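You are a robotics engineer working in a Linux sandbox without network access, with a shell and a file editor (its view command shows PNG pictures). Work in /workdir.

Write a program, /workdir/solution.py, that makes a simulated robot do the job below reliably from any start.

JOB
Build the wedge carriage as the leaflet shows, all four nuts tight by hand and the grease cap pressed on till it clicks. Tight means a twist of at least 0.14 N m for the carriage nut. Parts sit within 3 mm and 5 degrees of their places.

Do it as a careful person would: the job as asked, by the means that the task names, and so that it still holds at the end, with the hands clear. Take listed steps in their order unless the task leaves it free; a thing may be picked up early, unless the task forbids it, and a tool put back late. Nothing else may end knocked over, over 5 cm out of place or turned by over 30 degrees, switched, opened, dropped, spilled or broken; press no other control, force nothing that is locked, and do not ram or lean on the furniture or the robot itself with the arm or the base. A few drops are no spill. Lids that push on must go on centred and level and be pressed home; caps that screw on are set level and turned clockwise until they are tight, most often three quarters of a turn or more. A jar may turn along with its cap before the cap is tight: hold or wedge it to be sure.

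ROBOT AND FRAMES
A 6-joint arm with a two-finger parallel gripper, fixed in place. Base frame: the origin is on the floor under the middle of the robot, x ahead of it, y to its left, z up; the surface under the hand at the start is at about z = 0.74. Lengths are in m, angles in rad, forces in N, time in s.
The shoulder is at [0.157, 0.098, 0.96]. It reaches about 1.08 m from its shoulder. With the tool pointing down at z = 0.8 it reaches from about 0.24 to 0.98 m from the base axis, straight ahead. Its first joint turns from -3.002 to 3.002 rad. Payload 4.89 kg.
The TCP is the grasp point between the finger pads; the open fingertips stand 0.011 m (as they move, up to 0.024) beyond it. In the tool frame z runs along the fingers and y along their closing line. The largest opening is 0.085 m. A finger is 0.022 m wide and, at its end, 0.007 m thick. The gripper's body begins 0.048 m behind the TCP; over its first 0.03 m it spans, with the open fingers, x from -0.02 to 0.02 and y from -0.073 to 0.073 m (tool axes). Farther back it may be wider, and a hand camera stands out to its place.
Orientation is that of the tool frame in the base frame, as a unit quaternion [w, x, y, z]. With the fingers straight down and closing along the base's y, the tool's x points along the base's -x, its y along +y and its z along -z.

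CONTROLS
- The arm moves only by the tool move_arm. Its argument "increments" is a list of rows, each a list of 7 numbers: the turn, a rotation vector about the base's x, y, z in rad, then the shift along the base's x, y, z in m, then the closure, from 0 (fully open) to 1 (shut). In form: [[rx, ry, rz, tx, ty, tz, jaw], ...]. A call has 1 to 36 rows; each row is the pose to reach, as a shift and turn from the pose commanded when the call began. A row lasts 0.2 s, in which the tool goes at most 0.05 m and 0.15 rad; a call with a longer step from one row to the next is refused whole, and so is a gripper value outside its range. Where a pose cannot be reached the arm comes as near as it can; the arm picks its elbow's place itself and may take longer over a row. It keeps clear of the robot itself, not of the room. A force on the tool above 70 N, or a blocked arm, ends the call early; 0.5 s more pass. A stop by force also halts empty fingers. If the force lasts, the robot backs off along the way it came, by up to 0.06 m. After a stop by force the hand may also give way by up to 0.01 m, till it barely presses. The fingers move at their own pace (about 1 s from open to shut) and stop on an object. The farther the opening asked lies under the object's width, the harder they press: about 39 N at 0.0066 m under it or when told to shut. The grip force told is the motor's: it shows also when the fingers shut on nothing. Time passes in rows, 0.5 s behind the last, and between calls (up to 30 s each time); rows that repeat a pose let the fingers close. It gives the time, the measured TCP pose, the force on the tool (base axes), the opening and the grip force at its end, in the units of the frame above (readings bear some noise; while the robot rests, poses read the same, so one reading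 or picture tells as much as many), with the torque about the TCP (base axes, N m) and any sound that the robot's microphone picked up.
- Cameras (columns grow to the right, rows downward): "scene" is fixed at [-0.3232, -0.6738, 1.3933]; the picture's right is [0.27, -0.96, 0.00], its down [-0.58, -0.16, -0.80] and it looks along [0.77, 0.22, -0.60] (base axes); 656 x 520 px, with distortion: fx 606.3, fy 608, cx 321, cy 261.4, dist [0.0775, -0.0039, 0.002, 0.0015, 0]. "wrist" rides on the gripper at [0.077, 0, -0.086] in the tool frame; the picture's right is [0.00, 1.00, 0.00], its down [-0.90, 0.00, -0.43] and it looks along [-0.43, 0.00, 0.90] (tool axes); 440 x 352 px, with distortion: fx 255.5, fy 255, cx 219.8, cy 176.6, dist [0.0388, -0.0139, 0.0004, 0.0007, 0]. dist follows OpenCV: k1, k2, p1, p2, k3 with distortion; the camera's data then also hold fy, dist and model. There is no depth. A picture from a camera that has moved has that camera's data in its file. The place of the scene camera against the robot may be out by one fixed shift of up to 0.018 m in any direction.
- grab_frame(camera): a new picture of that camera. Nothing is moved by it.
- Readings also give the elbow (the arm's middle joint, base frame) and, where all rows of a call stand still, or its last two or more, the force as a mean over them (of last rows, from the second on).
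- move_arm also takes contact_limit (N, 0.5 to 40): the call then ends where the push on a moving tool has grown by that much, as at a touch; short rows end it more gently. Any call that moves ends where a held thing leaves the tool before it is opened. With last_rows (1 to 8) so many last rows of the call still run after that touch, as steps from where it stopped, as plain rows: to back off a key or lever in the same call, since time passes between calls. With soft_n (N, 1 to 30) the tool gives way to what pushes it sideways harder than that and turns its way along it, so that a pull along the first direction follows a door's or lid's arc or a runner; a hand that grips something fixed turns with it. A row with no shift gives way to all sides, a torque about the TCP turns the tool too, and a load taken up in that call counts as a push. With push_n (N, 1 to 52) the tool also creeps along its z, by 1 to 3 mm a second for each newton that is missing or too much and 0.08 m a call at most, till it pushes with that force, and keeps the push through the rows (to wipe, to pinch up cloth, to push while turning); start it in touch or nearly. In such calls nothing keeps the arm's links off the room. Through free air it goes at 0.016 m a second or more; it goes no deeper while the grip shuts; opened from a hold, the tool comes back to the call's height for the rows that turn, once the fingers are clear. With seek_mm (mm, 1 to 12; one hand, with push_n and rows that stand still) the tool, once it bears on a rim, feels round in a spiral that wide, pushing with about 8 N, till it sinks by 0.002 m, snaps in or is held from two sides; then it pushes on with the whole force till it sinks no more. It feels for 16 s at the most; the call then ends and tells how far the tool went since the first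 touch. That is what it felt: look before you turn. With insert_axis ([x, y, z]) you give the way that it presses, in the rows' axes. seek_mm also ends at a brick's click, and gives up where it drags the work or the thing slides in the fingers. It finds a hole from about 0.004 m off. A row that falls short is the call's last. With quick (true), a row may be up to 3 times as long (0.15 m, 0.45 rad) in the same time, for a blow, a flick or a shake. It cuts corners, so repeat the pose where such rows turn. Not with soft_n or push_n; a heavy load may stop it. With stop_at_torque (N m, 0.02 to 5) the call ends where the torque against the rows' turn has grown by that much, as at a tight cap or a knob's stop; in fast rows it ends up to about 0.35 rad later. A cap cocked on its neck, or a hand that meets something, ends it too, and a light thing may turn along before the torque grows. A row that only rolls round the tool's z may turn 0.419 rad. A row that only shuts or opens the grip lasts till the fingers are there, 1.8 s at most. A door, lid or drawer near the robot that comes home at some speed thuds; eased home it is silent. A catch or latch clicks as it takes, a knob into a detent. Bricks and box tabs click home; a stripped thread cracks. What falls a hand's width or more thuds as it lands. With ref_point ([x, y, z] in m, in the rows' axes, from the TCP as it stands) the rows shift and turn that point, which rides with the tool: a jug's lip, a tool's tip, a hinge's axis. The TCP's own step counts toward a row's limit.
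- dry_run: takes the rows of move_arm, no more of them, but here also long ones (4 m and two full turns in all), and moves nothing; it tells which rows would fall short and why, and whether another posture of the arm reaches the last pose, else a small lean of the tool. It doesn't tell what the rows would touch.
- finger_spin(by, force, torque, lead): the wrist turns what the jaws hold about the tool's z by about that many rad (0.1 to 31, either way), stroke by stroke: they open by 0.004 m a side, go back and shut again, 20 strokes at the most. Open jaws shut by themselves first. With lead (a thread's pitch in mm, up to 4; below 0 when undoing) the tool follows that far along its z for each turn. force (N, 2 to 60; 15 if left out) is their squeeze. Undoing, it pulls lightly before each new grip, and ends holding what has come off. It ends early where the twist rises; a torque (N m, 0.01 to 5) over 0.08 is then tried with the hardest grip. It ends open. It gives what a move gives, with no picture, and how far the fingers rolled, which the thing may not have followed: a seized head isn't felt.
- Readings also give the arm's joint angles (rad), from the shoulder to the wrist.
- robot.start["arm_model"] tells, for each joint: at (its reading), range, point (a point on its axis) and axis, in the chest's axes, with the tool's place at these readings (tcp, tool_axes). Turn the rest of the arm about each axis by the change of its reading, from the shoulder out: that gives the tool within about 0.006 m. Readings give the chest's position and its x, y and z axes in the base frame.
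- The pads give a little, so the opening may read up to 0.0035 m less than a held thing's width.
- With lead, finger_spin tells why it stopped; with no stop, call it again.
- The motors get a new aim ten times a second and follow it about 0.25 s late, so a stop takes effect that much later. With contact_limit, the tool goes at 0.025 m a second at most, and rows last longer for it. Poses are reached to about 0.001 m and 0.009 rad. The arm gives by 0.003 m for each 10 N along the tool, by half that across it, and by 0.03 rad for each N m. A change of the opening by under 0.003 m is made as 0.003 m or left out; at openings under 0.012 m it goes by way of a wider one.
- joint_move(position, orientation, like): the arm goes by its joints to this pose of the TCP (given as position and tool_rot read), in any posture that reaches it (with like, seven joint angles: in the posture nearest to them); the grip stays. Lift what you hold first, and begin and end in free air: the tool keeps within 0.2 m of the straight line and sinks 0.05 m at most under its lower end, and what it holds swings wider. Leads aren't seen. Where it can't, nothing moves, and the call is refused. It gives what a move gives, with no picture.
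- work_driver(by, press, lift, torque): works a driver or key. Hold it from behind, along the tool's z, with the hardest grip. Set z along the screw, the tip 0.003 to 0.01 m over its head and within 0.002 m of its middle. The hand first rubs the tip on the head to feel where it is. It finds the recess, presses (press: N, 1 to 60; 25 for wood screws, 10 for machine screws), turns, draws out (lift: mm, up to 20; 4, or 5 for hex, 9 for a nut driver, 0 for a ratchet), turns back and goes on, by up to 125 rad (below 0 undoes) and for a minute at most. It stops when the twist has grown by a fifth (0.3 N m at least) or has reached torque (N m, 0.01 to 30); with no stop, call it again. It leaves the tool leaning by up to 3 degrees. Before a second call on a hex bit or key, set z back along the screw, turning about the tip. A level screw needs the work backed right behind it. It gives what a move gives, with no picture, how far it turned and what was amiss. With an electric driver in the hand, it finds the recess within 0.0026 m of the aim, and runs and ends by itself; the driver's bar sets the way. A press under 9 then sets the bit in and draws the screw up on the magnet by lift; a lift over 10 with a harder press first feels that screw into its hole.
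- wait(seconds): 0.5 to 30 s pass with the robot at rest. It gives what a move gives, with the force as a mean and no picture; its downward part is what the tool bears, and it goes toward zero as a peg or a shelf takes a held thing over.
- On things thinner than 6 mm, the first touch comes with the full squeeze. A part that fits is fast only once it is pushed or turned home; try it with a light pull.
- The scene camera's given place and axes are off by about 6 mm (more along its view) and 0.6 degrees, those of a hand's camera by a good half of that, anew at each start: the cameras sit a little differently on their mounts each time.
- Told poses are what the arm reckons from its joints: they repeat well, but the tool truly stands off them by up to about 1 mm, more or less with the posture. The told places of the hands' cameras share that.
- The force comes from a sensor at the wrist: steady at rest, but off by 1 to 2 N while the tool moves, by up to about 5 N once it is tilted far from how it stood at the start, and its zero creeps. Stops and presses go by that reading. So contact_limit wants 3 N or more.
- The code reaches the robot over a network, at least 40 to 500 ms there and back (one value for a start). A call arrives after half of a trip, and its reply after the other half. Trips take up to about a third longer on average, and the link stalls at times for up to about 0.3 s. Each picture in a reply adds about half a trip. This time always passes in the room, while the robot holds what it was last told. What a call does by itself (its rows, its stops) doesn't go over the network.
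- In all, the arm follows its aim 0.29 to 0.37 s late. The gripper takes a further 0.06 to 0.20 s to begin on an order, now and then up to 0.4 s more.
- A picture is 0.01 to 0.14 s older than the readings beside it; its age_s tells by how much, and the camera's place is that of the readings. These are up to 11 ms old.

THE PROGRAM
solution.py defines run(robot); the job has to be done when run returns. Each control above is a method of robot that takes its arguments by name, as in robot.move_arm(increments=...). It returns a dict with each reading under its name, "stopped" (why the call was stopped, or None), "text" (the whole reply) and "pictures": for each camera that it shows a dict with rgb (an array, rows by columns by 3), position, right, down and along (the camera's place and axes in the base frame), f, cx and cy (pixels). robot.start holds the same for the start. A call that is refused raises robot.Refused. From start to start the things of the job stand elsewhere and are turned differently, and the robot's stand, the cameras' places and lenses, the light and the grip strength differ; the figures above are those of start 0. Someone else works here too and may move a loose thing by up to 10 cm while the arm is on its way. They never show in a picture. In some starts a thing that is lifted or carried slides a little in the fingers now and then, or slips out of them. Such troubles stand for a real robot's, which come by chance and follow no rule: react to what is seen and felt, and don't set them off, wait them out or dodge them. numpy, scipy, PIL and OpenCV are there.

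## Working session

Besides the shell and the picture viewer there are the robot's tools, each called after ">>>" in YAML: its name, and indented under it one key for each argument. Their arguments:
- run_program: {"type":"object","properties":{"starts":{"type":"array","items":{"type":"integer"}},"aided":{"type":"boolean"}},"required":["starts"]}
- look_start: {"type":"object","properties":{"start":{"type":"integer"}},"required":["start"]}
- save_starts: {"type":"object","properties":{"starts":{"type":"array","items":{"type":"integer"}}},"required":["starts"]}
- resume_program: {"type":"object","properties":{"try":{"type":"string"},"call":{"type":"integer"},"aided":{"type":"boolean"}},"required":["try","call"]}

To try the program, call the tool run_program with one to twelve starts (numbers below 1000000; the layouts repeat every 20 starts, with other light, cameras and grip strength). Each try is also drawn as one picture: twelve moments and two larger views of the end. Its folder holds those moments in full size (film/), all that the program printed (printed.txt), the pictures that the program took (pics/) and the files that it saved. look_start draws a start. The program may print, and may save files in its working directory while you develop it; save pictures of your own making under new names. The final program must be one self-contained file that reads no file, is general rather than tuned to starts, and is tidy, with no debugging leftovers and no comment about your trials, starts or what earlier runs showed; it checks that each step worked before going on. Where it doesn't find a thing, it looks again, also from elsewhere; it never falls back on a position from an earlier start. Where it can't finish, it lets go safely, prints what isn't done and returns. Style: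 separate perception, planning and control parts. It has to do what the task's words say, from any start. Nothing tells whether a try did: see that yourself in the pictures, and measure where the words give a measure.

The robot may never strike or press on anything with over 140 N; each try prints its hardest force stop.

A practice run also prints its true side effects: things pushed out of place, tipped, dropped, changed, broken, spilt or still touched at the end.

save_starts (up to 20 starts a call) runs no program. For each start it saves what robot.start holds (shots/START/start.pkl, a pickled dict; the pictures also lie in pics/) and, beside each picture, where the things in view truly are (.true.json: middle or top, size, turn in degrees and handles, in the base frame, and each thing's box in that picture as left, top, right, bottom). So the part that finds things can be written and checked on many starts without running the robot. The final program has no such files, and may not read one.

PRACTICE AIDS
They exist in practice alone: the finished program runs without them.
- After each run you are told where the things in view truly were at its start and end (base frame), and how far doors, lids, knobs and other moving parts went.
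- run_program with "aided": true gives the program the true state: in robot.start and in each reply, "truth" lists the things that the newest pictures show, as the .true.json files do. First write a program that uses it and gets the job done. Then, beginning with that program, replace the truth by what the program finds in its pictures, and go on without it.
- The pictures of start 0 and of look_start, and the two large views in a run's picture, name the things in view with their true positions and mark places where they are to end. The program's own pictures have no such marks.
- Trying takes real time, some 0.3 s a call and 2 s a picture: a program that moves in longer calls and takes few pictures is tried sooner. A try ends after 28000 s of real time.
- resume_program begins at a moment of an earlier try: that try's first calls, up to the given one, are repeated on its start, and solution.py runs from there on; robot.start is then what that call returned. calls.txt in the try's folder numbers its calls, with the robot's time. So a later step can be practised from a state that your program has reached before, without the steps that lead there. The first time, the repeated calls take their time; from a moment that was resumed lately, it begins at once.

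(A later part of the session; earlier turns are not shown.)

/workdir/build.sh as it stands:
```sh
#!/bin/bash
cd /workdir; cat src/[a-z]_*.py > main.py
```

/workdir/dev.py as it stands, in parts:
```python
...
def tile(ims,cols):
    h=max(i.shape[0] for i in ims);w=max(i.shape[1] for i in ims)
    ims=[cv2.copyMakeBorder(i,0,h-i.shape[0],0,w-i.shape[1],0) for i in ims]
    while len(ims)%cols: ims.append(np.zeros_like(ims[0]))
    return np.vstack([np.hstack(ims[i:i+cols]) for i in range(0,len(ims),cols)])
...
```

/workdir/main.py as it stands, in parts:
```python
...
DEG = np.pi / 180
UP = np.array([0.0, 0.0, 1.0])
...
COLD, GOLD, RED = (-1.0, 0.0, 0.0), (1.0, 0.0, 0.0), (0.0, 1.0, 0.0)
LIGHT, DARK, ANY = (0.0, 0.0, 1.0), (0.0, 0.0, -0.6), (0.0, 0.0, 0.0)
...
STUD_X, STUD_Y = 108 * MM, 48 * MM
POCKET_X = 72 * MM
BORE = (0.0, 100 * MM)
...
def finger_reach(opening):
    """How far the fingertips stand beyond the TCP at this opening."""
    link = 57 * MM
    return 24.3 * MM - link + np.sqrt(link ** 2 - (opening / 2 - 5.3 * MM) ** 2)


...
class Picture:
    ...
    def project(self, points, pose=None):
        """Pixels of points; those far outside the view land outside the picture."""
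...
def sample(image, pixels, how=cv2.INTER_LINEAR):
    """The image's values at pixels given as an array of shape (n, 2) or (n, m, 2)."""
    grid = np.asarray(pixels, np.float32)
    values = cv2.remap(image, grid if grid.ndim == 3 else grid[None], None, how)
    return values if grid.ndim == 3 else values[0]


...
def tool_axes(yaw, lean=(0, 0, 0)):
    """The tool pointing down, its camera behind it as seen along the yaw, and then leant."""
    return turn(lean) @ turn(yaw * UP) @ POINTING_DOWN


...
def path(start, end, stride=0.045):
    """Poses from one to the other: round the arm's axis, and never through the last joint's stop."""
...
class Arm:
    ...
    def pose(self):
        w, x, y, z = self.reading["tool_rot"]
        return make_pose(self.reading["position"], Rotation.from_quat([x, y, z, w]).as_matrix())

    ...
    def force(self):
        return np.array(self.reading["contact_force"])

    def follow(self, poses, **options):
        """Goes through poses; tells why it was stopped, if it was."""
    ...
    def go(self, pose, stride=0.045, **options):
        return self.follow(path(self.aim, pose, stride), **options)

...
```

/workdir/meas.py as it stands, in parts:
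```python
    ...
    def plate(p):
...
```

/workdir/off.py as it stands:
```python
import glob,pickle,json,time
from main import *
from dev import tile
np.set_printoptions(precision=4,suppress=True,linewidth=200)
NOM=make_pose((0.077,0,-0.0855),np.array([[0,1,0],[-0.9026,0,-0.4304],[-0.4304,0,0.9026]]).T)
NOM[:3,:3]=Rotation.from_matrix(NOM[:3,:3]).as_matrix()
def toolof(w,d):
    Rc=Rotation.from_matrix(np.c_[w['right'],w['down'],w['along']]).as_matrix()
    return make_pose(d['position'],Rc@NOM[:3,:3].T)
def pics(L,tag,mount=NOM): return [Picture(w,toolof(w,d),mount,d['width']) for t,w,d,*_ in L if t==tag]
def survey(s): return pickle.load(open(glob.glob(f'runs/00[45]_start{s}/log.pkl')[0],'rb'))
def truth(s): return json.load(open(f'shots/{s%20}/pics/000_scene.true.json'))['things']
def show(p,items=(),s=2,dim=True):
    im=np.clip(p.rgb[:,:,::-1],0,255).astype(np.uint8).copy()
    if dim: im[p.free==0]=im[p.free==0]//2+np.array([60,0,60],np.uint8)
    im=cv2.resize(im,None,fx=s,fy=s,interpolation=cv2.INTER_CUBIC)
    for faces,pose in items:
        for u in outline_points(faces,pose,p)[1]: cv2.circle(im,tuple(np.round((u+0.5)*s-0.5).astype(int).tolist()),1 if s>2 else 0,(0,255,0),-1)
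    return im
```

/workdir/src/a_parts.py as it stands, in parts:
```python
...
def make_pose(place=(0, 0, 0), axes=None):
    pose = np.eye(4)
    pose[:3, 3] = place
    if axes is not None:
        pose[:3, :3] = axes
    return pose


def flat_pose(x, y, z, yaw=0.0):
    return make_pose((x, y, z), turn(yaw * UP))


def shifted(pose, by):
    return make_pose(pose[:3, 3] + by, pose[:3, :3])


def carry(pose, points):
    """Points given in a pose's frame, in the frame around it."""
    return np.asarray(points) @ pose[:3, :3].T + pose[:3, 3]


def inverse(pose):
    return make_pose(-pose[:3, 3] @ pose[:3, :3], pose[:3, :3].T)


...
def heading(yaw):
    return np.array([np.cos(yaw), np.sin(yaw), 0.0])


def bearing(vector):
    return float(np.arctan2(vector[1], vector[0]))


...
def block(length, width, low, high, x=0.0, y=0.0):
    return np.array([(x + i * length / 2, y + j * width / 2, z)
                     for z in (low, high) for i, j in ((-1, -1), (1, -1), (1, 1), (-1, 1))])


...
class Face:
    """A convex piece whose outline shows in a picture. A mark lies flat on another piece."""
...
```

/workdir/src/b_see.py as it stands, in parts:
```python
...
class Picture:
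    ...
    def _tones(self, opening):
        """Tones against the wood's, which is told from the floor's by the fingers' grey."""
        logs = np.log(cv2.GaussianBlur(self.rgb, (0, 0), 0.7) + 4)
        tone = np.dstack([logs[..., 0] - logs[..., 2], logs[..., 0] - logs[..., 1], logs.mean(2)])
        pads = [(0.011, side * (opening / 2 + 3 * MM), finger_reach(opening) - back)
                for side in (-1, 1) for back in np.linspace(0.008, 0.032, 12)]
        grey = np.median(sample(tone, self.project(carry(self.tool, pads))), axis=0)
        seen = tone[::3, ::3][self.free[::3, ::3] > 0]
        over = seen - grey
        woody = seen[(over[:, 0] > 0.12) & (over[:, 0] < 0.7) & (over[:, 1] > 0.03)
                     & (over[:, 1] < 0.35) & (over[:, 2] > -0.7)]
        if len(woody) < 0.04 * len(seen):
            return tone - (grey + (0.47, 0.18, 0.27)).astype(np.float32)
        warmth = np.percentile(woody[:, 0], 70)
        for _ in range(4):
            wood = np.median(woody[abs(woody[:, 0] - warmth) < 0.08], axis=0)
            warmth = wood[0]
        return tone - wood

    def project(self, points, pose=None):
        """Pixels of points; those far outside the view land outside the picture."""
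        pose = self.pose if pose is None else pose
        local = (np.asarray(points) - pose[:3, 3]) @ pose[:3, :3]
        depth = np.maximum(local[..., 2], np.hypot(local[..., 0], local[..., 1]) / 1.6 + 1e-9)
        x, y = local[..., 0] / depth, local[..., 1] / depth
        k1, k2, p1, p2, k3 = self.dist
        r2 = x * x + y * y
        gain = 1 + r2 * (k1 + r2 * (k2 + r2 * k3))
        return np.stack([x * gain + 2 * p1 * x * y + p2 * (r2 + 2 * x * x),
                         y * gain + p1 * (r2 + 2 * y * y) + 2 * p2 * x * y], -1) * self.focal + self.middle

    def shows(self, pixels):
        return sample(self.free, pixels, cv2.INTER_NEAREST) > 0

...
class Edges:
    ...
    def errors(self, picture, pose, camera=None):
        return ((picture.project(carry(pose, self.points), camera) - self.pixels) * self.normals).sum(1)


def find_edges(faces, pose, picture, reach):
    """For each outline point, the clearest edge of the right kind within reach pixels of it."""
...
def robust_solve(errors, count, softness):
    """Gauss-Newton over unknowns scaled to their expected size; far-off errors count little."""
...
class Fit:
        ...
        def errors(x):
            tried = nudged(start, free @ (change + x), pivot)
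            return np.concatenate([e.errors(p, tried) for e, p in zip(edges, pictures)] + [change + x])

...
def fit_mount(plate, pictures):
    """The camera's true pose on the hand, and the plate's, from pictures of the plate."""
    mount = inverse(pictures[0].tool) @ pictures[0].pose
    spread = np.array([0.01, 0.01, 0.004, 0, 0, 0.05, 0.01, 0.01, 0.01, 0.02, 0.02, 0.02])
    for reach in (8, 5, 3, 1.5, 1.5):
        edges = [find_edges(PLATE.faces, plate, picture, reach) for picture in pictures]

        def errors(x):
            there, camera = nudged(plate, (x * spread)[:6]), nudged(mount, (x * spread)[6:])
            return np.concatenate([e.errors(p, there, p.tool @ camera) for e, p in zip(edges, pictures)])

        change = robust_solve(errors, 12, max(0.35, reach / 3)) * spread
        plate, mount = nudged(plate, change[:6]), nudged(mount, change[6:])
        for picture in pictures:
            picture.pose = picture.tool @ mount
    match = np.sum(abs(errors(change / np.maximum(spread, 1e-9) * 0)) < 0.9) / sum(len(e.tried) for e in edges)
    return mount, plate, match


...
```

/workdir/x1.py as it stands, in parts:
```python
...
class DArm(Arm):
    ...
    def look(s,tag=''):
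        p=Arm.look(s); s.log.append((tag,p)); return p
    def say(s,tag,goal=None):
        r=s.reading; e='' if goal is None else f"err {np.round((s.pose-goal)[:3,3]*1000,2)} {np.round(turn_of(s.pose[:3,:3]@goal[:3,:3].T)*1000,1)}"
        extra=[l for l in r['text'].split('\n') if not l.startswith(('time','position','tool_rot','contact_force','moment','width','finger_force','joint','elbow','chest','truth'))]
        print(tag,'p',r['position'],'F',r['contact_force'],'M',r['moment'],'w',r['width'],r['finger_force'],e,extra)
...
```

View /workdir/tmp/a.png

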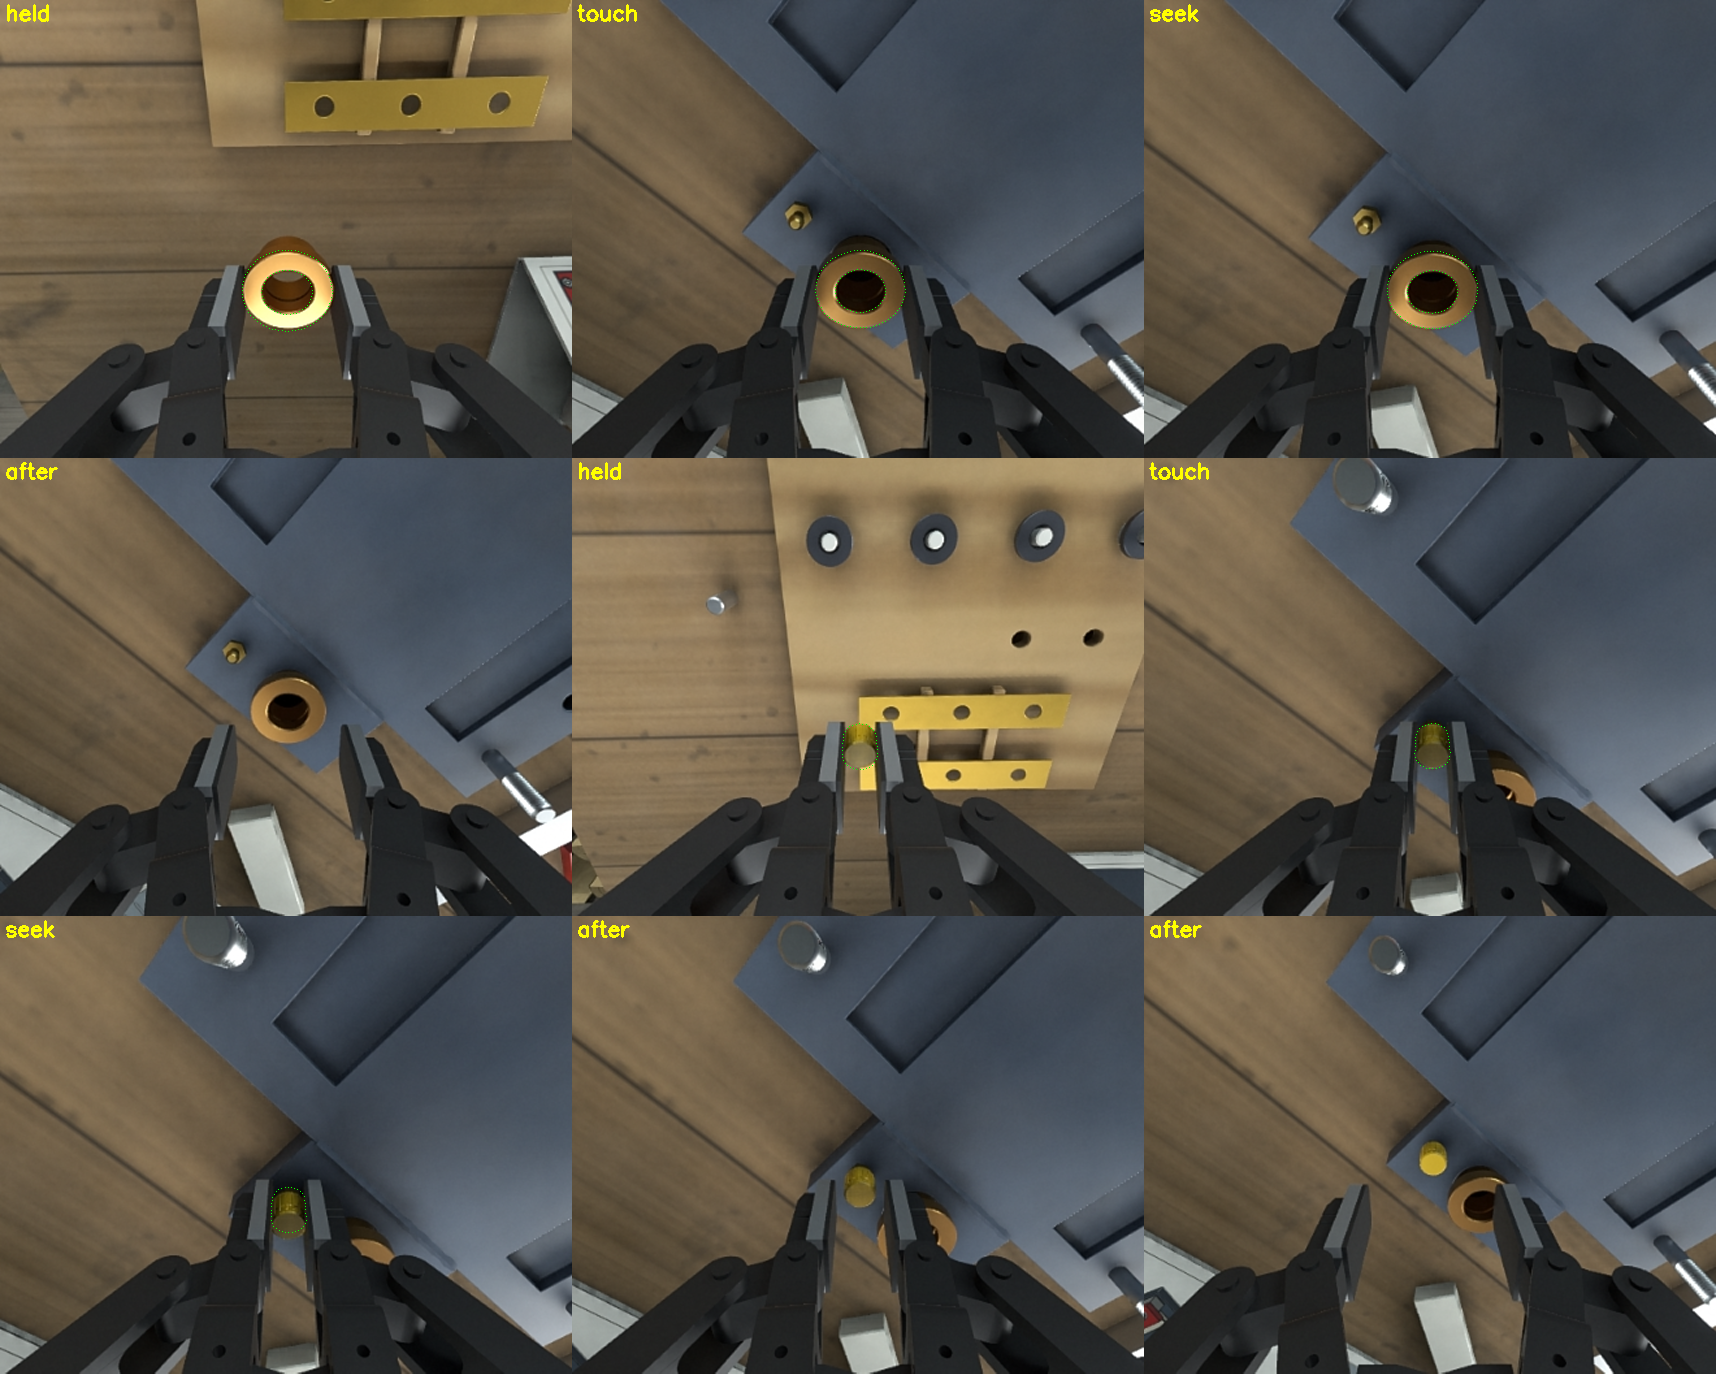

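```bash
cd /workdir && cat > solution.py <<'E'
import sys; sys.path.insert(0,'/workdir')
from x1 import *
def run(robot):
    a=DArm(robot); a.mount,plate=pickle.load(open('/workdir/tmp/cal.pkl','rb')); plate[2,3]=0.74
    def press(xy,top,op,yaw=-0.8,mode=0):
        g=make_pose(carry(plate,(*xy,0))[:2].tolist()+[top+finger_reach(op)],tool_axes(yaw)); a.opening=op
        a.go(make_pose(np.r_[a.aim[:2,3],0.86],a.aim[:3,:3])); a.go(make_pose(np.r_[g[:2,3],0.86],g[:3,:3])); a.go(shifted(g,UP*0.008))
        a.go(shifted(g,-UP*0.02),0.003,contact_limit=5); print('top',a.pose[2,3]-finger_reach(a.width),a.width)
        if mode:
            t=a.reading['time']; a.follow([a.aim]*15,push_n=50); a.say('push'); print(a.pose[2,3]-finger_reach(a.width),a.reading['time']-t)
        else:
          for k in range(12):
            a.follow([shifted(a.aim,-UP*0.003)]*2); print('   ',round(a.pose[2,3]-finger_reach(a.width),4),a.width,a.force,[l for l in a.reading['text'].split('\n') if 'hear' in l])
            if a.force[2]>50: break
        a.go(shifted(a.aim,UP*0.05),0.01); a.look('after')
    try:
        if robot.start['time']<130: press(BORE,0.773,0.021)
        else:
            press((-STUD_X,0),0.776,0.0); press((STUD_X,0),0.776,0.0,mode=1); press((POCKET_X,0),0.7635,0.0,mode=1)
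    finally:
        pickle.dump(a.log,open('log.pkl','wb'))
E
```

```text
(no output)
```

>>> resume_program:
  try: "runs/012_start0"
  call: 78

```text
start 0: the program ran to its end; ended at 132 s after 17 calls; force stops 2, the hardest at 72 N; side effects: none; picture: runs/013_start0/film.png
truly, at the start (base frame, m): carriage plate middle [0.486, -0.4, 0.769], turned -134.0 degrees; wear pad middle [0.686, -0.463, 0.746], turned -77.0 degrees; dowel pin middle [0.456, -0.226, 0.754], turned -49.0 degrees; brass shim middle [0.32, -0.695, 0.763], turned -45.0 degrees; spacer bar middle [0.65, -0.301, 0.749], turned -136.0 degrees; keeper bar middle [0.652, -0.187, 0.745], turned -156.0 degrees; thick washer middle [0.303, -0.559, 0.764], turned -135.0 degrees; thick washer middle [0.264, -0.599, 0.764], turned -135.0 degrees; wear pad middle [0.905, -0.262, 0.746], turned -145.0 degrees; dowel pin middle [0.16, -0.749, 0.754], turned 44.0 degrees; brass shim middle [0.359, -0.733, 0.763], turned -45.0 degrees; spacer bar middle [0.793, -0.292, 0.749], turned 27.0 degrees; keeper bar middle [0.783, -0.094, 0.745], turned 37.0 degrees; thick washer middle [0.224, -0.639, 0.764], turned -135.0 degrees; thick washer middle [0.185, -0.678, 0.764], turned -135.0 degrees; flanged bush middle [0.352, -0.824, 0.751], turned 110.0 degrees
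truly, at the end (base frame, m): carriage plate middle [0.486, -0.4, 0.769], turned -134.0 degrees; wear pad middle [0.686, -0.463, 0.746], turned -77.0 degrees; dowel pin middle [0.456, -0.226, 0.754], turned -49.0 degrees; brass shim middle [0.32, -0.695, 0.763], turned -45.0 degrees; spacer bar middle [0.65, -0.301, 0.749], turned -136.0 degrees; keeper bar middle [0.652, -0.187, 0.745], turned -156.0 degrees; thick washer middle [0.303, -0.559, 0.764], turned -135.0 degrees; thick washer middle [0.264, -0.599, 0.764], turned -135.0 degrees; dowel pin middle [0.16, -0.749, 0.754], turned 44.0 degrees; brass shim middle [0.359, -0.733, 0.763], turned -45.0 degrees; spacer bar middle [0.793, -0.292, 0.749], turned 27.0 degrees; keeper bar middle [0.783, -0.094, 0.745], turned 37.0 degrees; thick washer middle [0.224, -0.639, 0.764], turned -135.0 degrees; thick washer middle [0.185, -0.678, 0.764], turned -135.0 degrees; flanged bush middle [0.54, -0.452, 0.752], turned 166.0 degrees; carriage nut middle [0.287, -0.439, 0.745], turned 47.0 degrees
top 0.7729516299793554 0.0213
    0.7729 0.0213 [-0.8  1.7  6.8] []
    0.7725 0.0213 [-2.5  2.5 12.5] []
    0.7724 0.0213 [-3.2  4.  18. ] []
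    0.7714 0.0217 [-4.7  5.  22.1] []
    0.7712 0.0217 [-5.4  6.6 27.6] []
    0.7679 0.022 [-5.9  7.2 28.1] []
    0.7643 0.022 [-5.3  6.4 28.3] []
    0.7638 0.022 [-6.1  6.7 33.2] []
    0.7638 0.0196 [-7.5  8.  40.7] []
    0.7638 0.0196 [-8.4  9.8 47.3] []
    0.7638 0.0196 [-9.2 11.1 54.1] []
```

>>> resume_program:
  try: "runs/006_start0"
  call: 128

```text
start 0: the program ran to its end; ended at 197 s after 29 calls; force stops 0; side effects: none; picture: runs/014_start0/film.png
truly, at the start (base frame, m): carriage plate middle [0.486, -0.4, 0.769], turned -134.0 degrees; wear pad middle [0.686, -0.463, 0.746], turned -77.0 degrees; dowel pin middle [0.456, -0.226, 0.754], turned -49.0 degrees; brass shim middle [0.32, -0.695, 0.763], turned -45.0 degrees; spacer bar middle [0.65, -0.301, 0.749], turned -136.0 degrees; keeper bar middle [0.652, -0.187, 0.745], turned -156.0 degrees; thick washer middle [0.303, -0.559, 0.764], turned -135.0 degrees; thick washer middle [0.264, -0.599, 0.764], turned -135.0 degrees; wear pad middle [0.905, -0.262, 0.746], turned -145.0 degrees; dowel pin middle [0.16, -0.749, 0.754], turned 44.0 degrees; brass shim middle [0.359, -0.733, 0.763], turned -45.0 degrees; spacer bar middle [0.793, -0.292, 0.749], turned 27.0 degrees; keeper bar middle [0.783, -0.094, 0.745], turned 37.0 degrees; thick washer middle [0.224, -0.639, 0.764], turned -135.0 degrees; thick washer middle [0.185, -0.678, 0.764], turned -135.0 degrees; flanged bush middle [0.352, -0.824, 0.751], turned 110.0 degrees
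truly, at the end (base frame, m): carriage plate middle [0.486, -0.4, 0.769], turned -134.0 degrees; wear pad middle [0.517, -0.331, 0.757], turned -134.0 degrees; dowel pin middle [0.542, -0.305, 0.758], turned -7.0 degrees; brass shim middle [0.32, -0.695, 0.763], turned -45.0 degrees; spacer bar middle [0.65, -0.301, 0.749], turned -136.0 degrees; keeper bar middle [0.652, -0.187, 0.745], turned -156.0 degrees; thick washer middle [0.303, -0.559, 0.764], turned -135.0 degrees; thick washer middle [0.264, -0.599, 0.764], turned -135.0 degrees; wear pad middle [0.418, -0.435, 0.757], turned -134.0 degrees; dowel pin middle [0.393, -0.461, 0.758], turned 90.0 degrees; brass shim middle [0.359, -0.733, 0.763], turned -45.0 degrees; spacer bar middle [0.793, -0.292, 0.749], turned 27.0 degrees; keeper bar middle [0.783, -0.094, 0.745], turned 37.0 degrees; thick washer middle [0.224, -0.639, 0.764], turned -135.0 degrees; thick washer middle [0.185, -0.678, 0.764], turned -135.0 degrees; flanged bush middle [0.352, -0.824, 0.751], turned 110.0 degrees
top 0.7763469384085757 0.0
    0.7762 0.0 [-1.6  1.4  8.2] []
    0.7762 0.0 [-2.9  2.5 15.3] []
    0.7758 0.0 [-3.3  2.6 21.5] []
    0.7756 0.0 [-5.4  3.1 28.7] []
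    0.7743 0.0 [-6.2  4.3 31.2] []
    0.7716 0.0 [-6.5  3.9 30.7] []
    0.7715 0.0 [-8.3  7.5 38.7] []
    0.7715 0.0 [-9.5  8.8 46.2] []
    0.7715 0.0 [-10.8   9.9  53.1] []
top 0.7761469384085757 0.0
push p [0.3933, -0.4613, 0.7955] F [-5.9, 12.0, 51.3] M [0.45, 0.07, 0.0] w 0.0 29.2  ['mean force: [-4.86, 9.82, 42.16]']
0.7714469384085757 3.799999999999983
top 0.7635469384085757 0.0
push p [0.4179, -0.435, 0.7874] F [-6.9, 11.8, 50.3] M [0.28, 0.01, -0.02] w 0.0 29.1  ['mean force: [-6.29, 10.35, 43.91]']
0.7633469384085757 3.799999999999983
```

```bash
cd /workdir
cat > tmp/t5.py <<'E'
import sys; sys.path.insert(0,'.')
from off import *
for s in range(20):
    T=truth(s); W=np.array([t['centre'][:2] for t in T if t['name']=='thick washer']); S=[t for t in T if t['name']=='brass shim']
    c=np.mean([t['centre'][:2] for t in S],0); y=S[0]['yaw']*DEG
    if len(W) and (c-W.mean(0))@heading(y)[:2]<0: y+=np.pi
    F=inverse(flat_pose(*c,0,y)); w=carry(F,np.c_[W,0*W[:,0]])[:,:2]*1000
    print(s,len(S),[t['yaw'] for t in S],np.round(w).astype(int).tolist(),np.round(carry(F,[t['centre'] for t in S])[:,:2]*1000).astype(int).tolist())
R=[]
for s in range(100,120):
    out=[]
    for p in pics(survey(s),'survey'):
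        logs=np.log(cv2.GaussianBlur(p.rgb,(0,0),0.7)+4); tone=np.dstack([logs[...,0]-logs[...,2],logs[...,0]-logs[...,1],logs.mean(2)])
        wood=(tone-p.tone)[0,0]
        pads=[(0.011,side*(0.0425+0.003),finger_reach(0.085)-back) for side in(-1,1) for back in np.linspace(0.008,0.032,12)]
        out.append(wood-np.median(sample(tone,p.project(carry(p.tool,pads))),axis=0))
    out=np.array(out); print(s,np.round(np.sort(out[:,0])[[0,1,2,9,-2,-1]],2),np.round(np.sort(out[:,1])[[0,1,9,-1]],2),np.round(np.sort(out[:,2])[[0,9,-2,-1]],2))
E
python tmp/t5.py
```

```text
0 2 [-45.0, -45.0] [[-135, 84], [-135, 28], [-135, -29], [-135, -84]] [[-27, 0], [27, 0]]
1 2 [-40.0, -40.0] [[-135, 84], [-135, 28], [-135, -28], [-136, -83]] [[-27, 0], [27, 0]]
2 2 [-45.0, -45.0] [[-135, 84], [-135, 28], [-135, -28], [-135, -84]] [[-27, 0], [27, 0]]
3 2 [-42.0, -42.0] [[-135, 83], [-135, 28], [-135, -28], [-134, -84]] [[-27, 0], [27, 0]]
4 2 [-45.0, -45.0] [[-135, 84], [-135, 29], [-135, -28], [-135, -84]] [[-27, 0], [27, 0]]
5 2 [-45.0, -45.0] [[-135, 84], [-135, 28], [-135, -28], [-135, -84]] [[-27, 0], [27, 0]]
6 2 [-44.0, -44.0] [[-134, 85], [-135, 28], [-135, -28], [-135, -84]] [[-27, 0], [27, 0]]
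7 2 [-45.0, -45.0] [[-135, 84], [-135, 28], [-135, -29], [-135, -84]] [[-27, 0], [27, 0]]
8 2 [-45.0, -45.0] [[-135, 84], [-135, 28], [-135, -28], [-135, -84]] [[-27, 0], [27, 0]]
9 2 [-48.0, -48.0] [[-135, 85], [-134, 29], [-135, -27], [-135, -83]] [[-27, 0], [27, 0]]
10 2 [-45.0, -45.0] [[-135, 83], [-135, 28], [-135, -28], [-135, -83]] [[-28, 0], [28, 0]]
11 2 [-44.0, -44.0] [[-136, 84], [-135, 27], [-135, -28], [-134, -85]] [[-27, 0], [27, 0]]
12 2 [-55.0, -55.0] [[-135, 84], [-136, 28], [-135, -29], [-135, -84]] [[-27, 0], [27, 0]]
13 2 [-44.0, -44.0] [[-135, 84], [-135, 29], [-135, -28], [-135, -84]] [[-27, 0], [27, 0]]
14 2 [0.0, 0.0] [[-135, 84], [-135, 28], [-135, -28], [-135, -84]] [[-27, 0], [27, 0]]
15 2 [-45.0, -45.0] [[-135, 84], [-135, 28], [-135, -28], [-135, -84]] [[-27, 0], [27, 0]]
16 2 [-47.0, -47.0] [[-135, 83], [-135, 27], [-136, -29], [-135, -85]] [[-27, 0], [27, 0]]
17 2 [-45.0, -45.0] [[-135, 84], [-134, 28], [-135, -28], [-135, -84]] [[-27, 0], [27, 0]]
18 2 [-45.0, -45.0] [[-135, 84], [-135, 28], [-135, -29], [-135, -84]] [[-27, 0], [27, 0]]
19 2 [-45.0, -45.0] [[-135, 84], [-135, 28], [-136, -28], [-135, -84]] [[-27, 0], [27, 0]]
100 [0.13 0.16 0.17 0.49 0.52 0.53] [0.07 0.08 0.18 0.21] [-0.26  0.05  0.21  0.27]
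101 [0.42 0.44 0.46 0.5  0.52 0.53] [0.15 0.15 0.18 0.21] [0.24 0.69 0.84 0.84]
102 [0.38 0.43 0.44 0.47 0.48 0.48] [0.1  0.17 0.19 0.2 ] [-0.11  0.14  0.55  0.56]
103 [0.34 0.36 0.36 0.44 0.52 0.52] [0.11 0.12 0.16 0.21] [-0.22  0.04  0.26  0.45]
104 [0.37 0.38 0.4  0.46 0.51 0.53] [0.12 0.16 0.19 0.23] [-0.29  0.19  0.49  0.66]
105 [0.26 0.37 0.4  0.42 0.47 0.47] [0.05 0.13 0.17 0.19] [0.04 0.47 0.76 0.88]
106 [0.13 0.13 0.19 0.46 0.5  0.52] [0.07 0.07 0.18 0.22] [-0.    0.48  0.57  0.67]
107 [0.42 0.44 0.45 0.49 0.53 0.54] [0.14 0.15 0.19 0.21] [-0.05  0.14  0.36  0.51]
108 [0.21 0.32 0.37 0.46 0.51 0.54] [0.1  0.1  0.17 0.22] [-0.28  0.36  0.64  0.72]
109 [0.15 0.17 0.18 0.23 0.49 0.5 ] [0.07 0.09 0.13 0.19] [-0.14  0.27  0.56  0.6 ]
110 [0.19 0.21 0.22 0.48 0.52 0.52] [0.12 0.13 0.2  0.23] [-0.31  0.32  0.62  0.87]
111 [0.15 0.17 0.21 0.48 0.49 0.49] [0.09 0.1  0.19 0.22] [-0.2   0.34  0.59  0.71]
112 [0.18 0.19 0.21 0.51 0.54 0.56] [0.1  0.11 0.21 0.25] [-0.23  0.17  0.31  0.36]
113 [0.2  0.22 0.4  0.48 0.51 0.53] [0.11 0.12 0.2  0.22] [-0.21  0.01  0.25  0.5 ]
114 [0.36 0.37 0.4  0.44 0.47 0.49] [0.14 0.14 0.17 0.2 ] [0.31 0.77 0.94 0.95]
115 [0.16 0.17 0.22 0.48 0.52 0.55] [0.1  0.1  0.19 0.23] [-0.31  0.09  0.34  0.38]
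116 [0.13 0.15 0.15 0.45 0.52 0.53] [0.08 0.09 0.18 0.24] [-0.09  0.38  0.58  0.66]
117 [0.47 0.47 0.47 0.51 0.54 0.55] [0.18 0.18 0.22 0.25] [-0.17 -0.02  0.27  0.28]
118 [0.14 0.14 0.14 0.48 0.53 0.53] [0.08 0.08 0.2  0.24] [0.21 0.49 0.58 0.64]
119 [0.35 0.4  0.42 0.46 0.47 0.49] [0.08 0.16 0.18 0.2 ] [0.1  0.45 0.63 0.66]
```

```bash
cd /workdir && python tmp/mos.py 106 108 110 113 114 117
```

```text
/workdir/tmp/mos.py:10: RuntimeWarning: overflow encountered in cast
  uv=proj(w,P).astype(np.float32); dd=P-w['position']; dep=dd@w['along']
```

View /workdir/tmp/a.png

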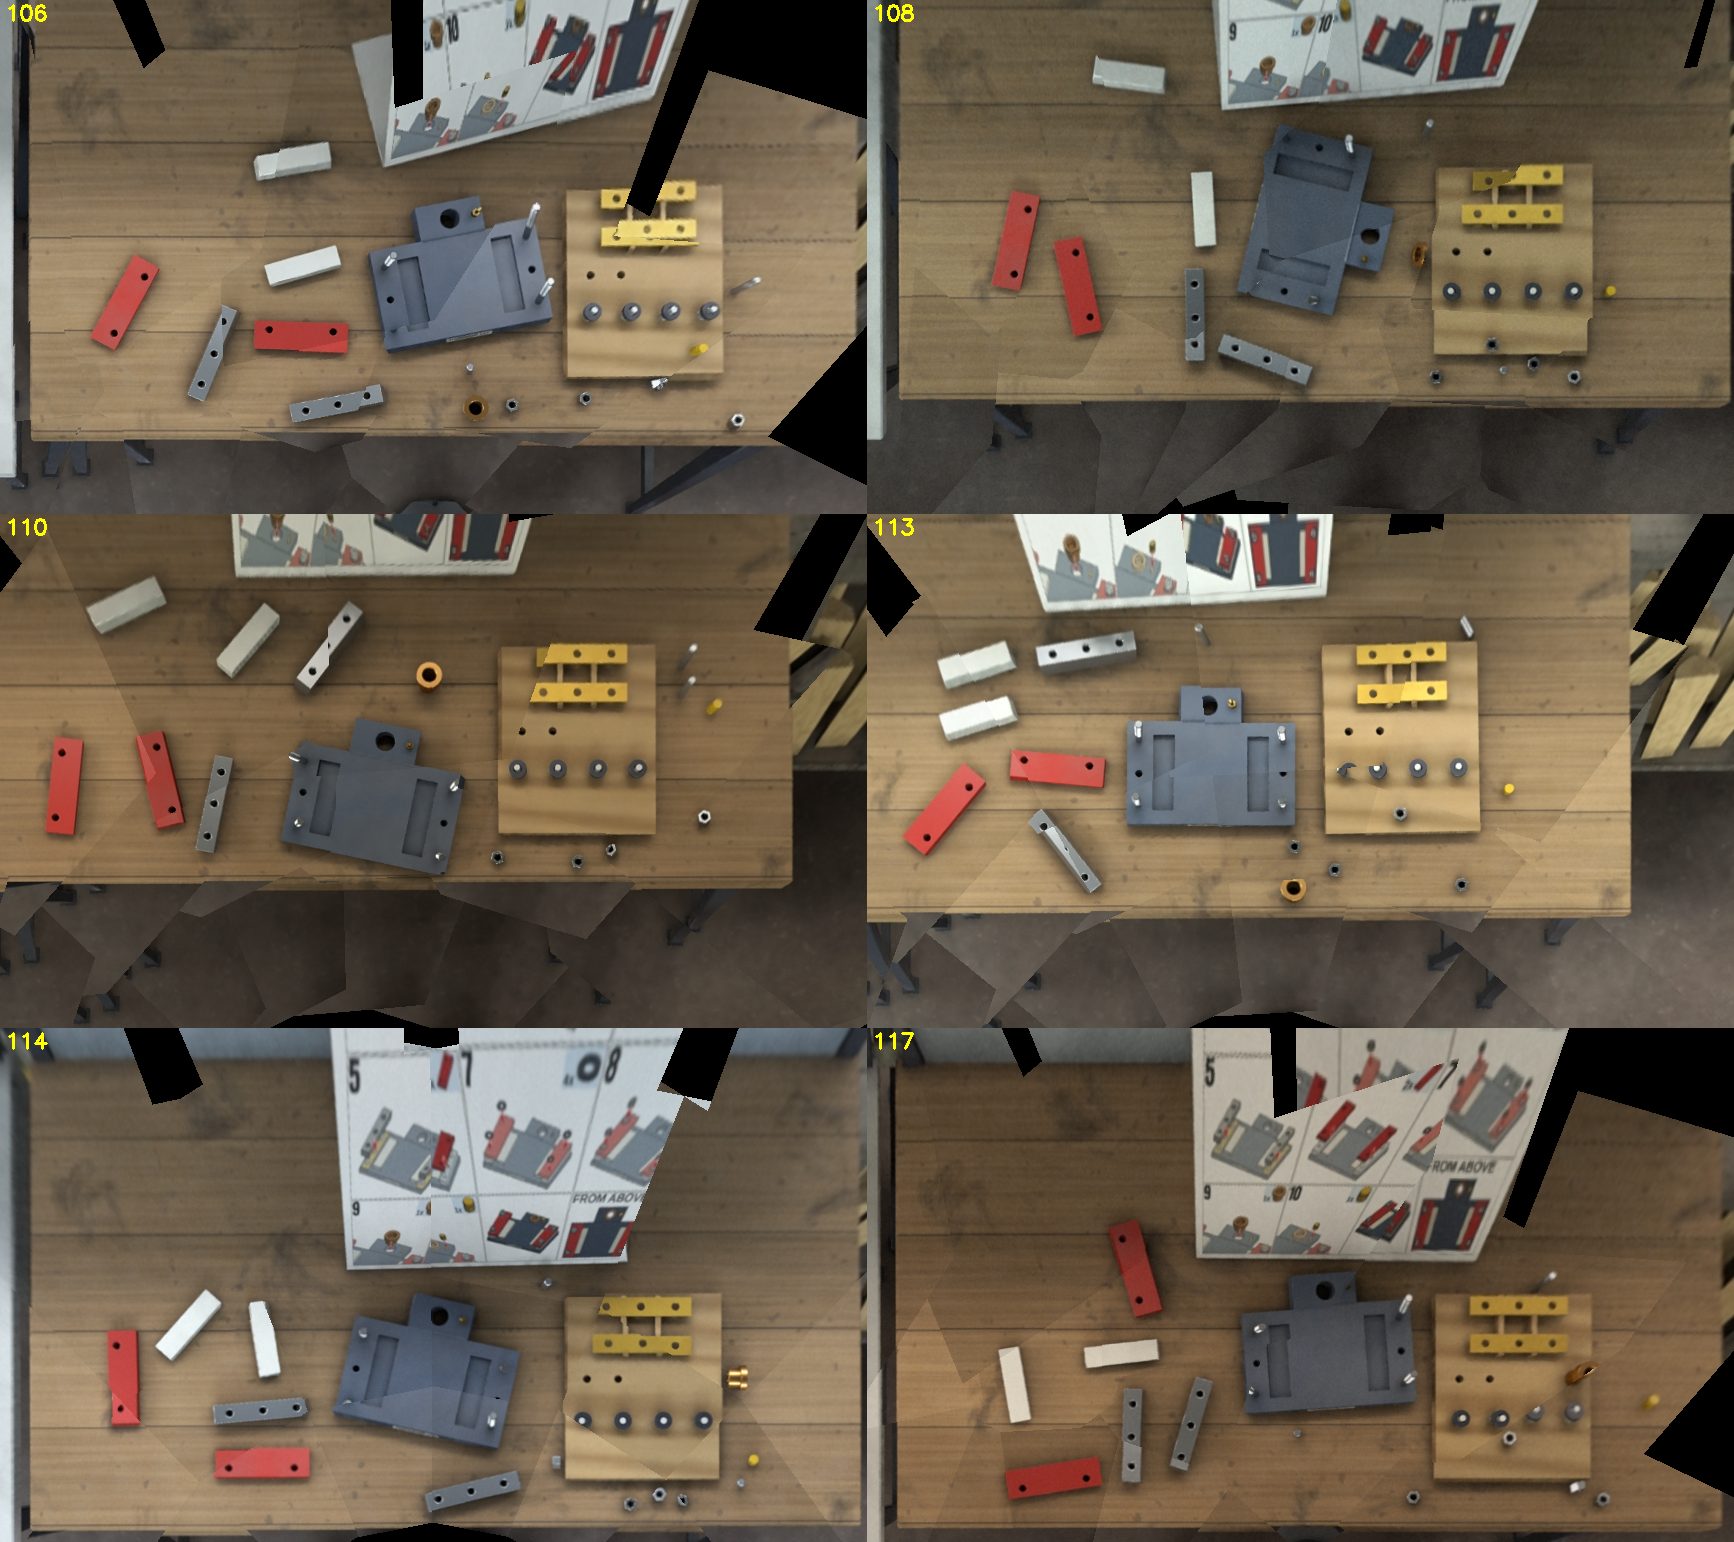

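```bash
cd /workdir && python - <<'E'
s=open('src/b_see.py').read()
a=s.index("        woody = seen[(over"); b=s.index("    def project(self")
s=s[:a]+'''        woody = seen[(abs(over[:, 0] - 0.5) < 0.19) & (abs(over[:, 1] - 0.2) < 0.11) & (over[:, 2] > -0.7)]
        if len(woody) < 0.03 * len(seen):
            return tone - (grey + (0.47, 0.18, 0.27)).astype(np.float32)
        return tone - np.median(woody, axis=0)

'''+s[b:]
s=s.replace("    match = np.sum(abs(errors(change / np.maximum(spread, 1e-9) * 0)) < 0.9) / sum(len(e.tried) for e in edges)\n    return mount, plate, match","    good = sum(np.sum(abs(e.errors(p, plate)) < 0.9) for e, p in zip(edges, pictures))\n    return mount, plate, good / sum(len(e.tried) for e in edges)")
open('src/b_see.py','w').write(s)
E
./build.sh; cat >> off.py <<'E'
def loaded(s):
    L=survey(s); T=truth(s)
    pl=[t for t in T if t['name']=='carriage plate'][0]
    plate=flat_pose(*pl['centre'][:2],0.74,pl['yaw']*DEG)@flat_pose(0,-0.025,0)
    P=pics(L,'plate')+pics(L,'survey')
    m,plate,q=fit_mount(plate,P); return P,plate,T
E
cat > tmp/t6.py <<'E'
import sys; sys.path.insert(0,'.')
from off import *
def free_fit(make,par,scale,P,reaches=(10,6,3,2,2)):
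    par=np.array(par,float); scale=np.array(scale,float)
    for reach in reaches:
        faces,pose=make(par); E=[find_edges(faces,pose,p,reach) for p in P]
        C=faces[0].corners; A=np.c_[C,np.ones(len(C))]
        def errs(x):
            f2,p2=make(par+x*scale); M=np.linalg.lstsq(A,f2[0].corners,rcond=None)[0]
            return np.concatenate([((p.project(carry(p2,np.c_[e.points,np.ones(len(e.points))]@M))-e.pixels)*e.normals).sum(1) for e,p in zip(E,P)])
        x=robust_solve(errs,len(par),max(0.4,reach/4)); r=errs(x); par=par+x*scale
    return par,np.mean(abs(r)<0.9),len(r)
ims=[]
for s in (100,114,106,113):
    P,plate,T=loaded(s)
    W=np.array([t['centre'][:2] for t in T if t['name']=='thick washer']); S=[t for t in T if t['name']=='brass shim']
    c=np.mean([t['centre'][:2] for t in S],0); y=S[0]['yaw']*DEG
    F=flat_pose(*c,0.74,y)
    mk=lambda p:([Face(block(p[2],p[3],p[4],p[4],p[0],p[1]),ANY)],F)
    par,q,n=free_fit(mk,(-0.092,0,0.28,0.23,0.014),(.01,.01,.01,.01,.005),P); print(s,'board',par*1000,q,n)
    p=max(P,key=lambda p:p.shows(p.project(carry(F,block(.28,.23,0,0,-.09,0)))).sum()-np.linalg.norm(p.place-F[:3,3]))
    ims.append(show(p,[mk(par)],1.5,False))
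    if s in(114,106):
        # foot from the mosaic
        yaw=-np.pi/4 if s!=114 else 0; ex=np.array([np.sin(yaw),-np.cos(yaw),0]); ey=heading(yaw)
        px={114:((346,241),(627,235)),106:((385,165),(655,97))}[s]; A,B=[(-0.65+u*0.0015)*ex+(1.1-v*0.0015)*ey for u,v in px]
        mk=lambda p:([Face(np.array([(i*p[3]/2,j*p[4],j*p[5]) for i,j in((-1,0),(1,0),(1,1),(-1,1))]),COLD)],flat_pose(p[0],p[1],0.74+p[6],p[2]))
        par,q,n=free_fit(mk,(*(A+B)[:2]/2,bearing(B-A),0.42,0.14,0.26,0.003),(.01,.01,.03,.01,.03,.03,.003),P,(20,15,10,6,3,2)); print(s,'leaflet',par,q,n)
        for p in sorted(P,key=lambda p:-len(find_edges(*mk(par),p,2).points))[:2]: ims.append(show(p,[mk(par)],1.5,False))
cv2.imwrite('tmp/a.png',tile(ims,3))
E
python tmp/t6.py
```

```text
100 board [-87.0853  -0.1497 275.4499 230.221   13.814 ] 0.9549477071600966 1243
114 board [-87.4144  -0.0085 275.3107 230.3182  16.4022] 0.9398359161349134 1097
114 leaflet [ 0.7434 -0.084  -1.5511  0.4216  0.1428  0.2509  0.0062] 0.9689922480620154 774
106 board [-86.0558   0.8367 276.2847 230.7435  14.4905] 0.9506172839506173 567
106 leaflet [ 0.5546 -0.7336 -2.091   0.4278  0.154   0.5123 -0.0003] 0.8888888888888888 117
113 board [-87.9364   0.0056 274.778  230.0086  13.9529] 0.9764705882352941 1105
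```

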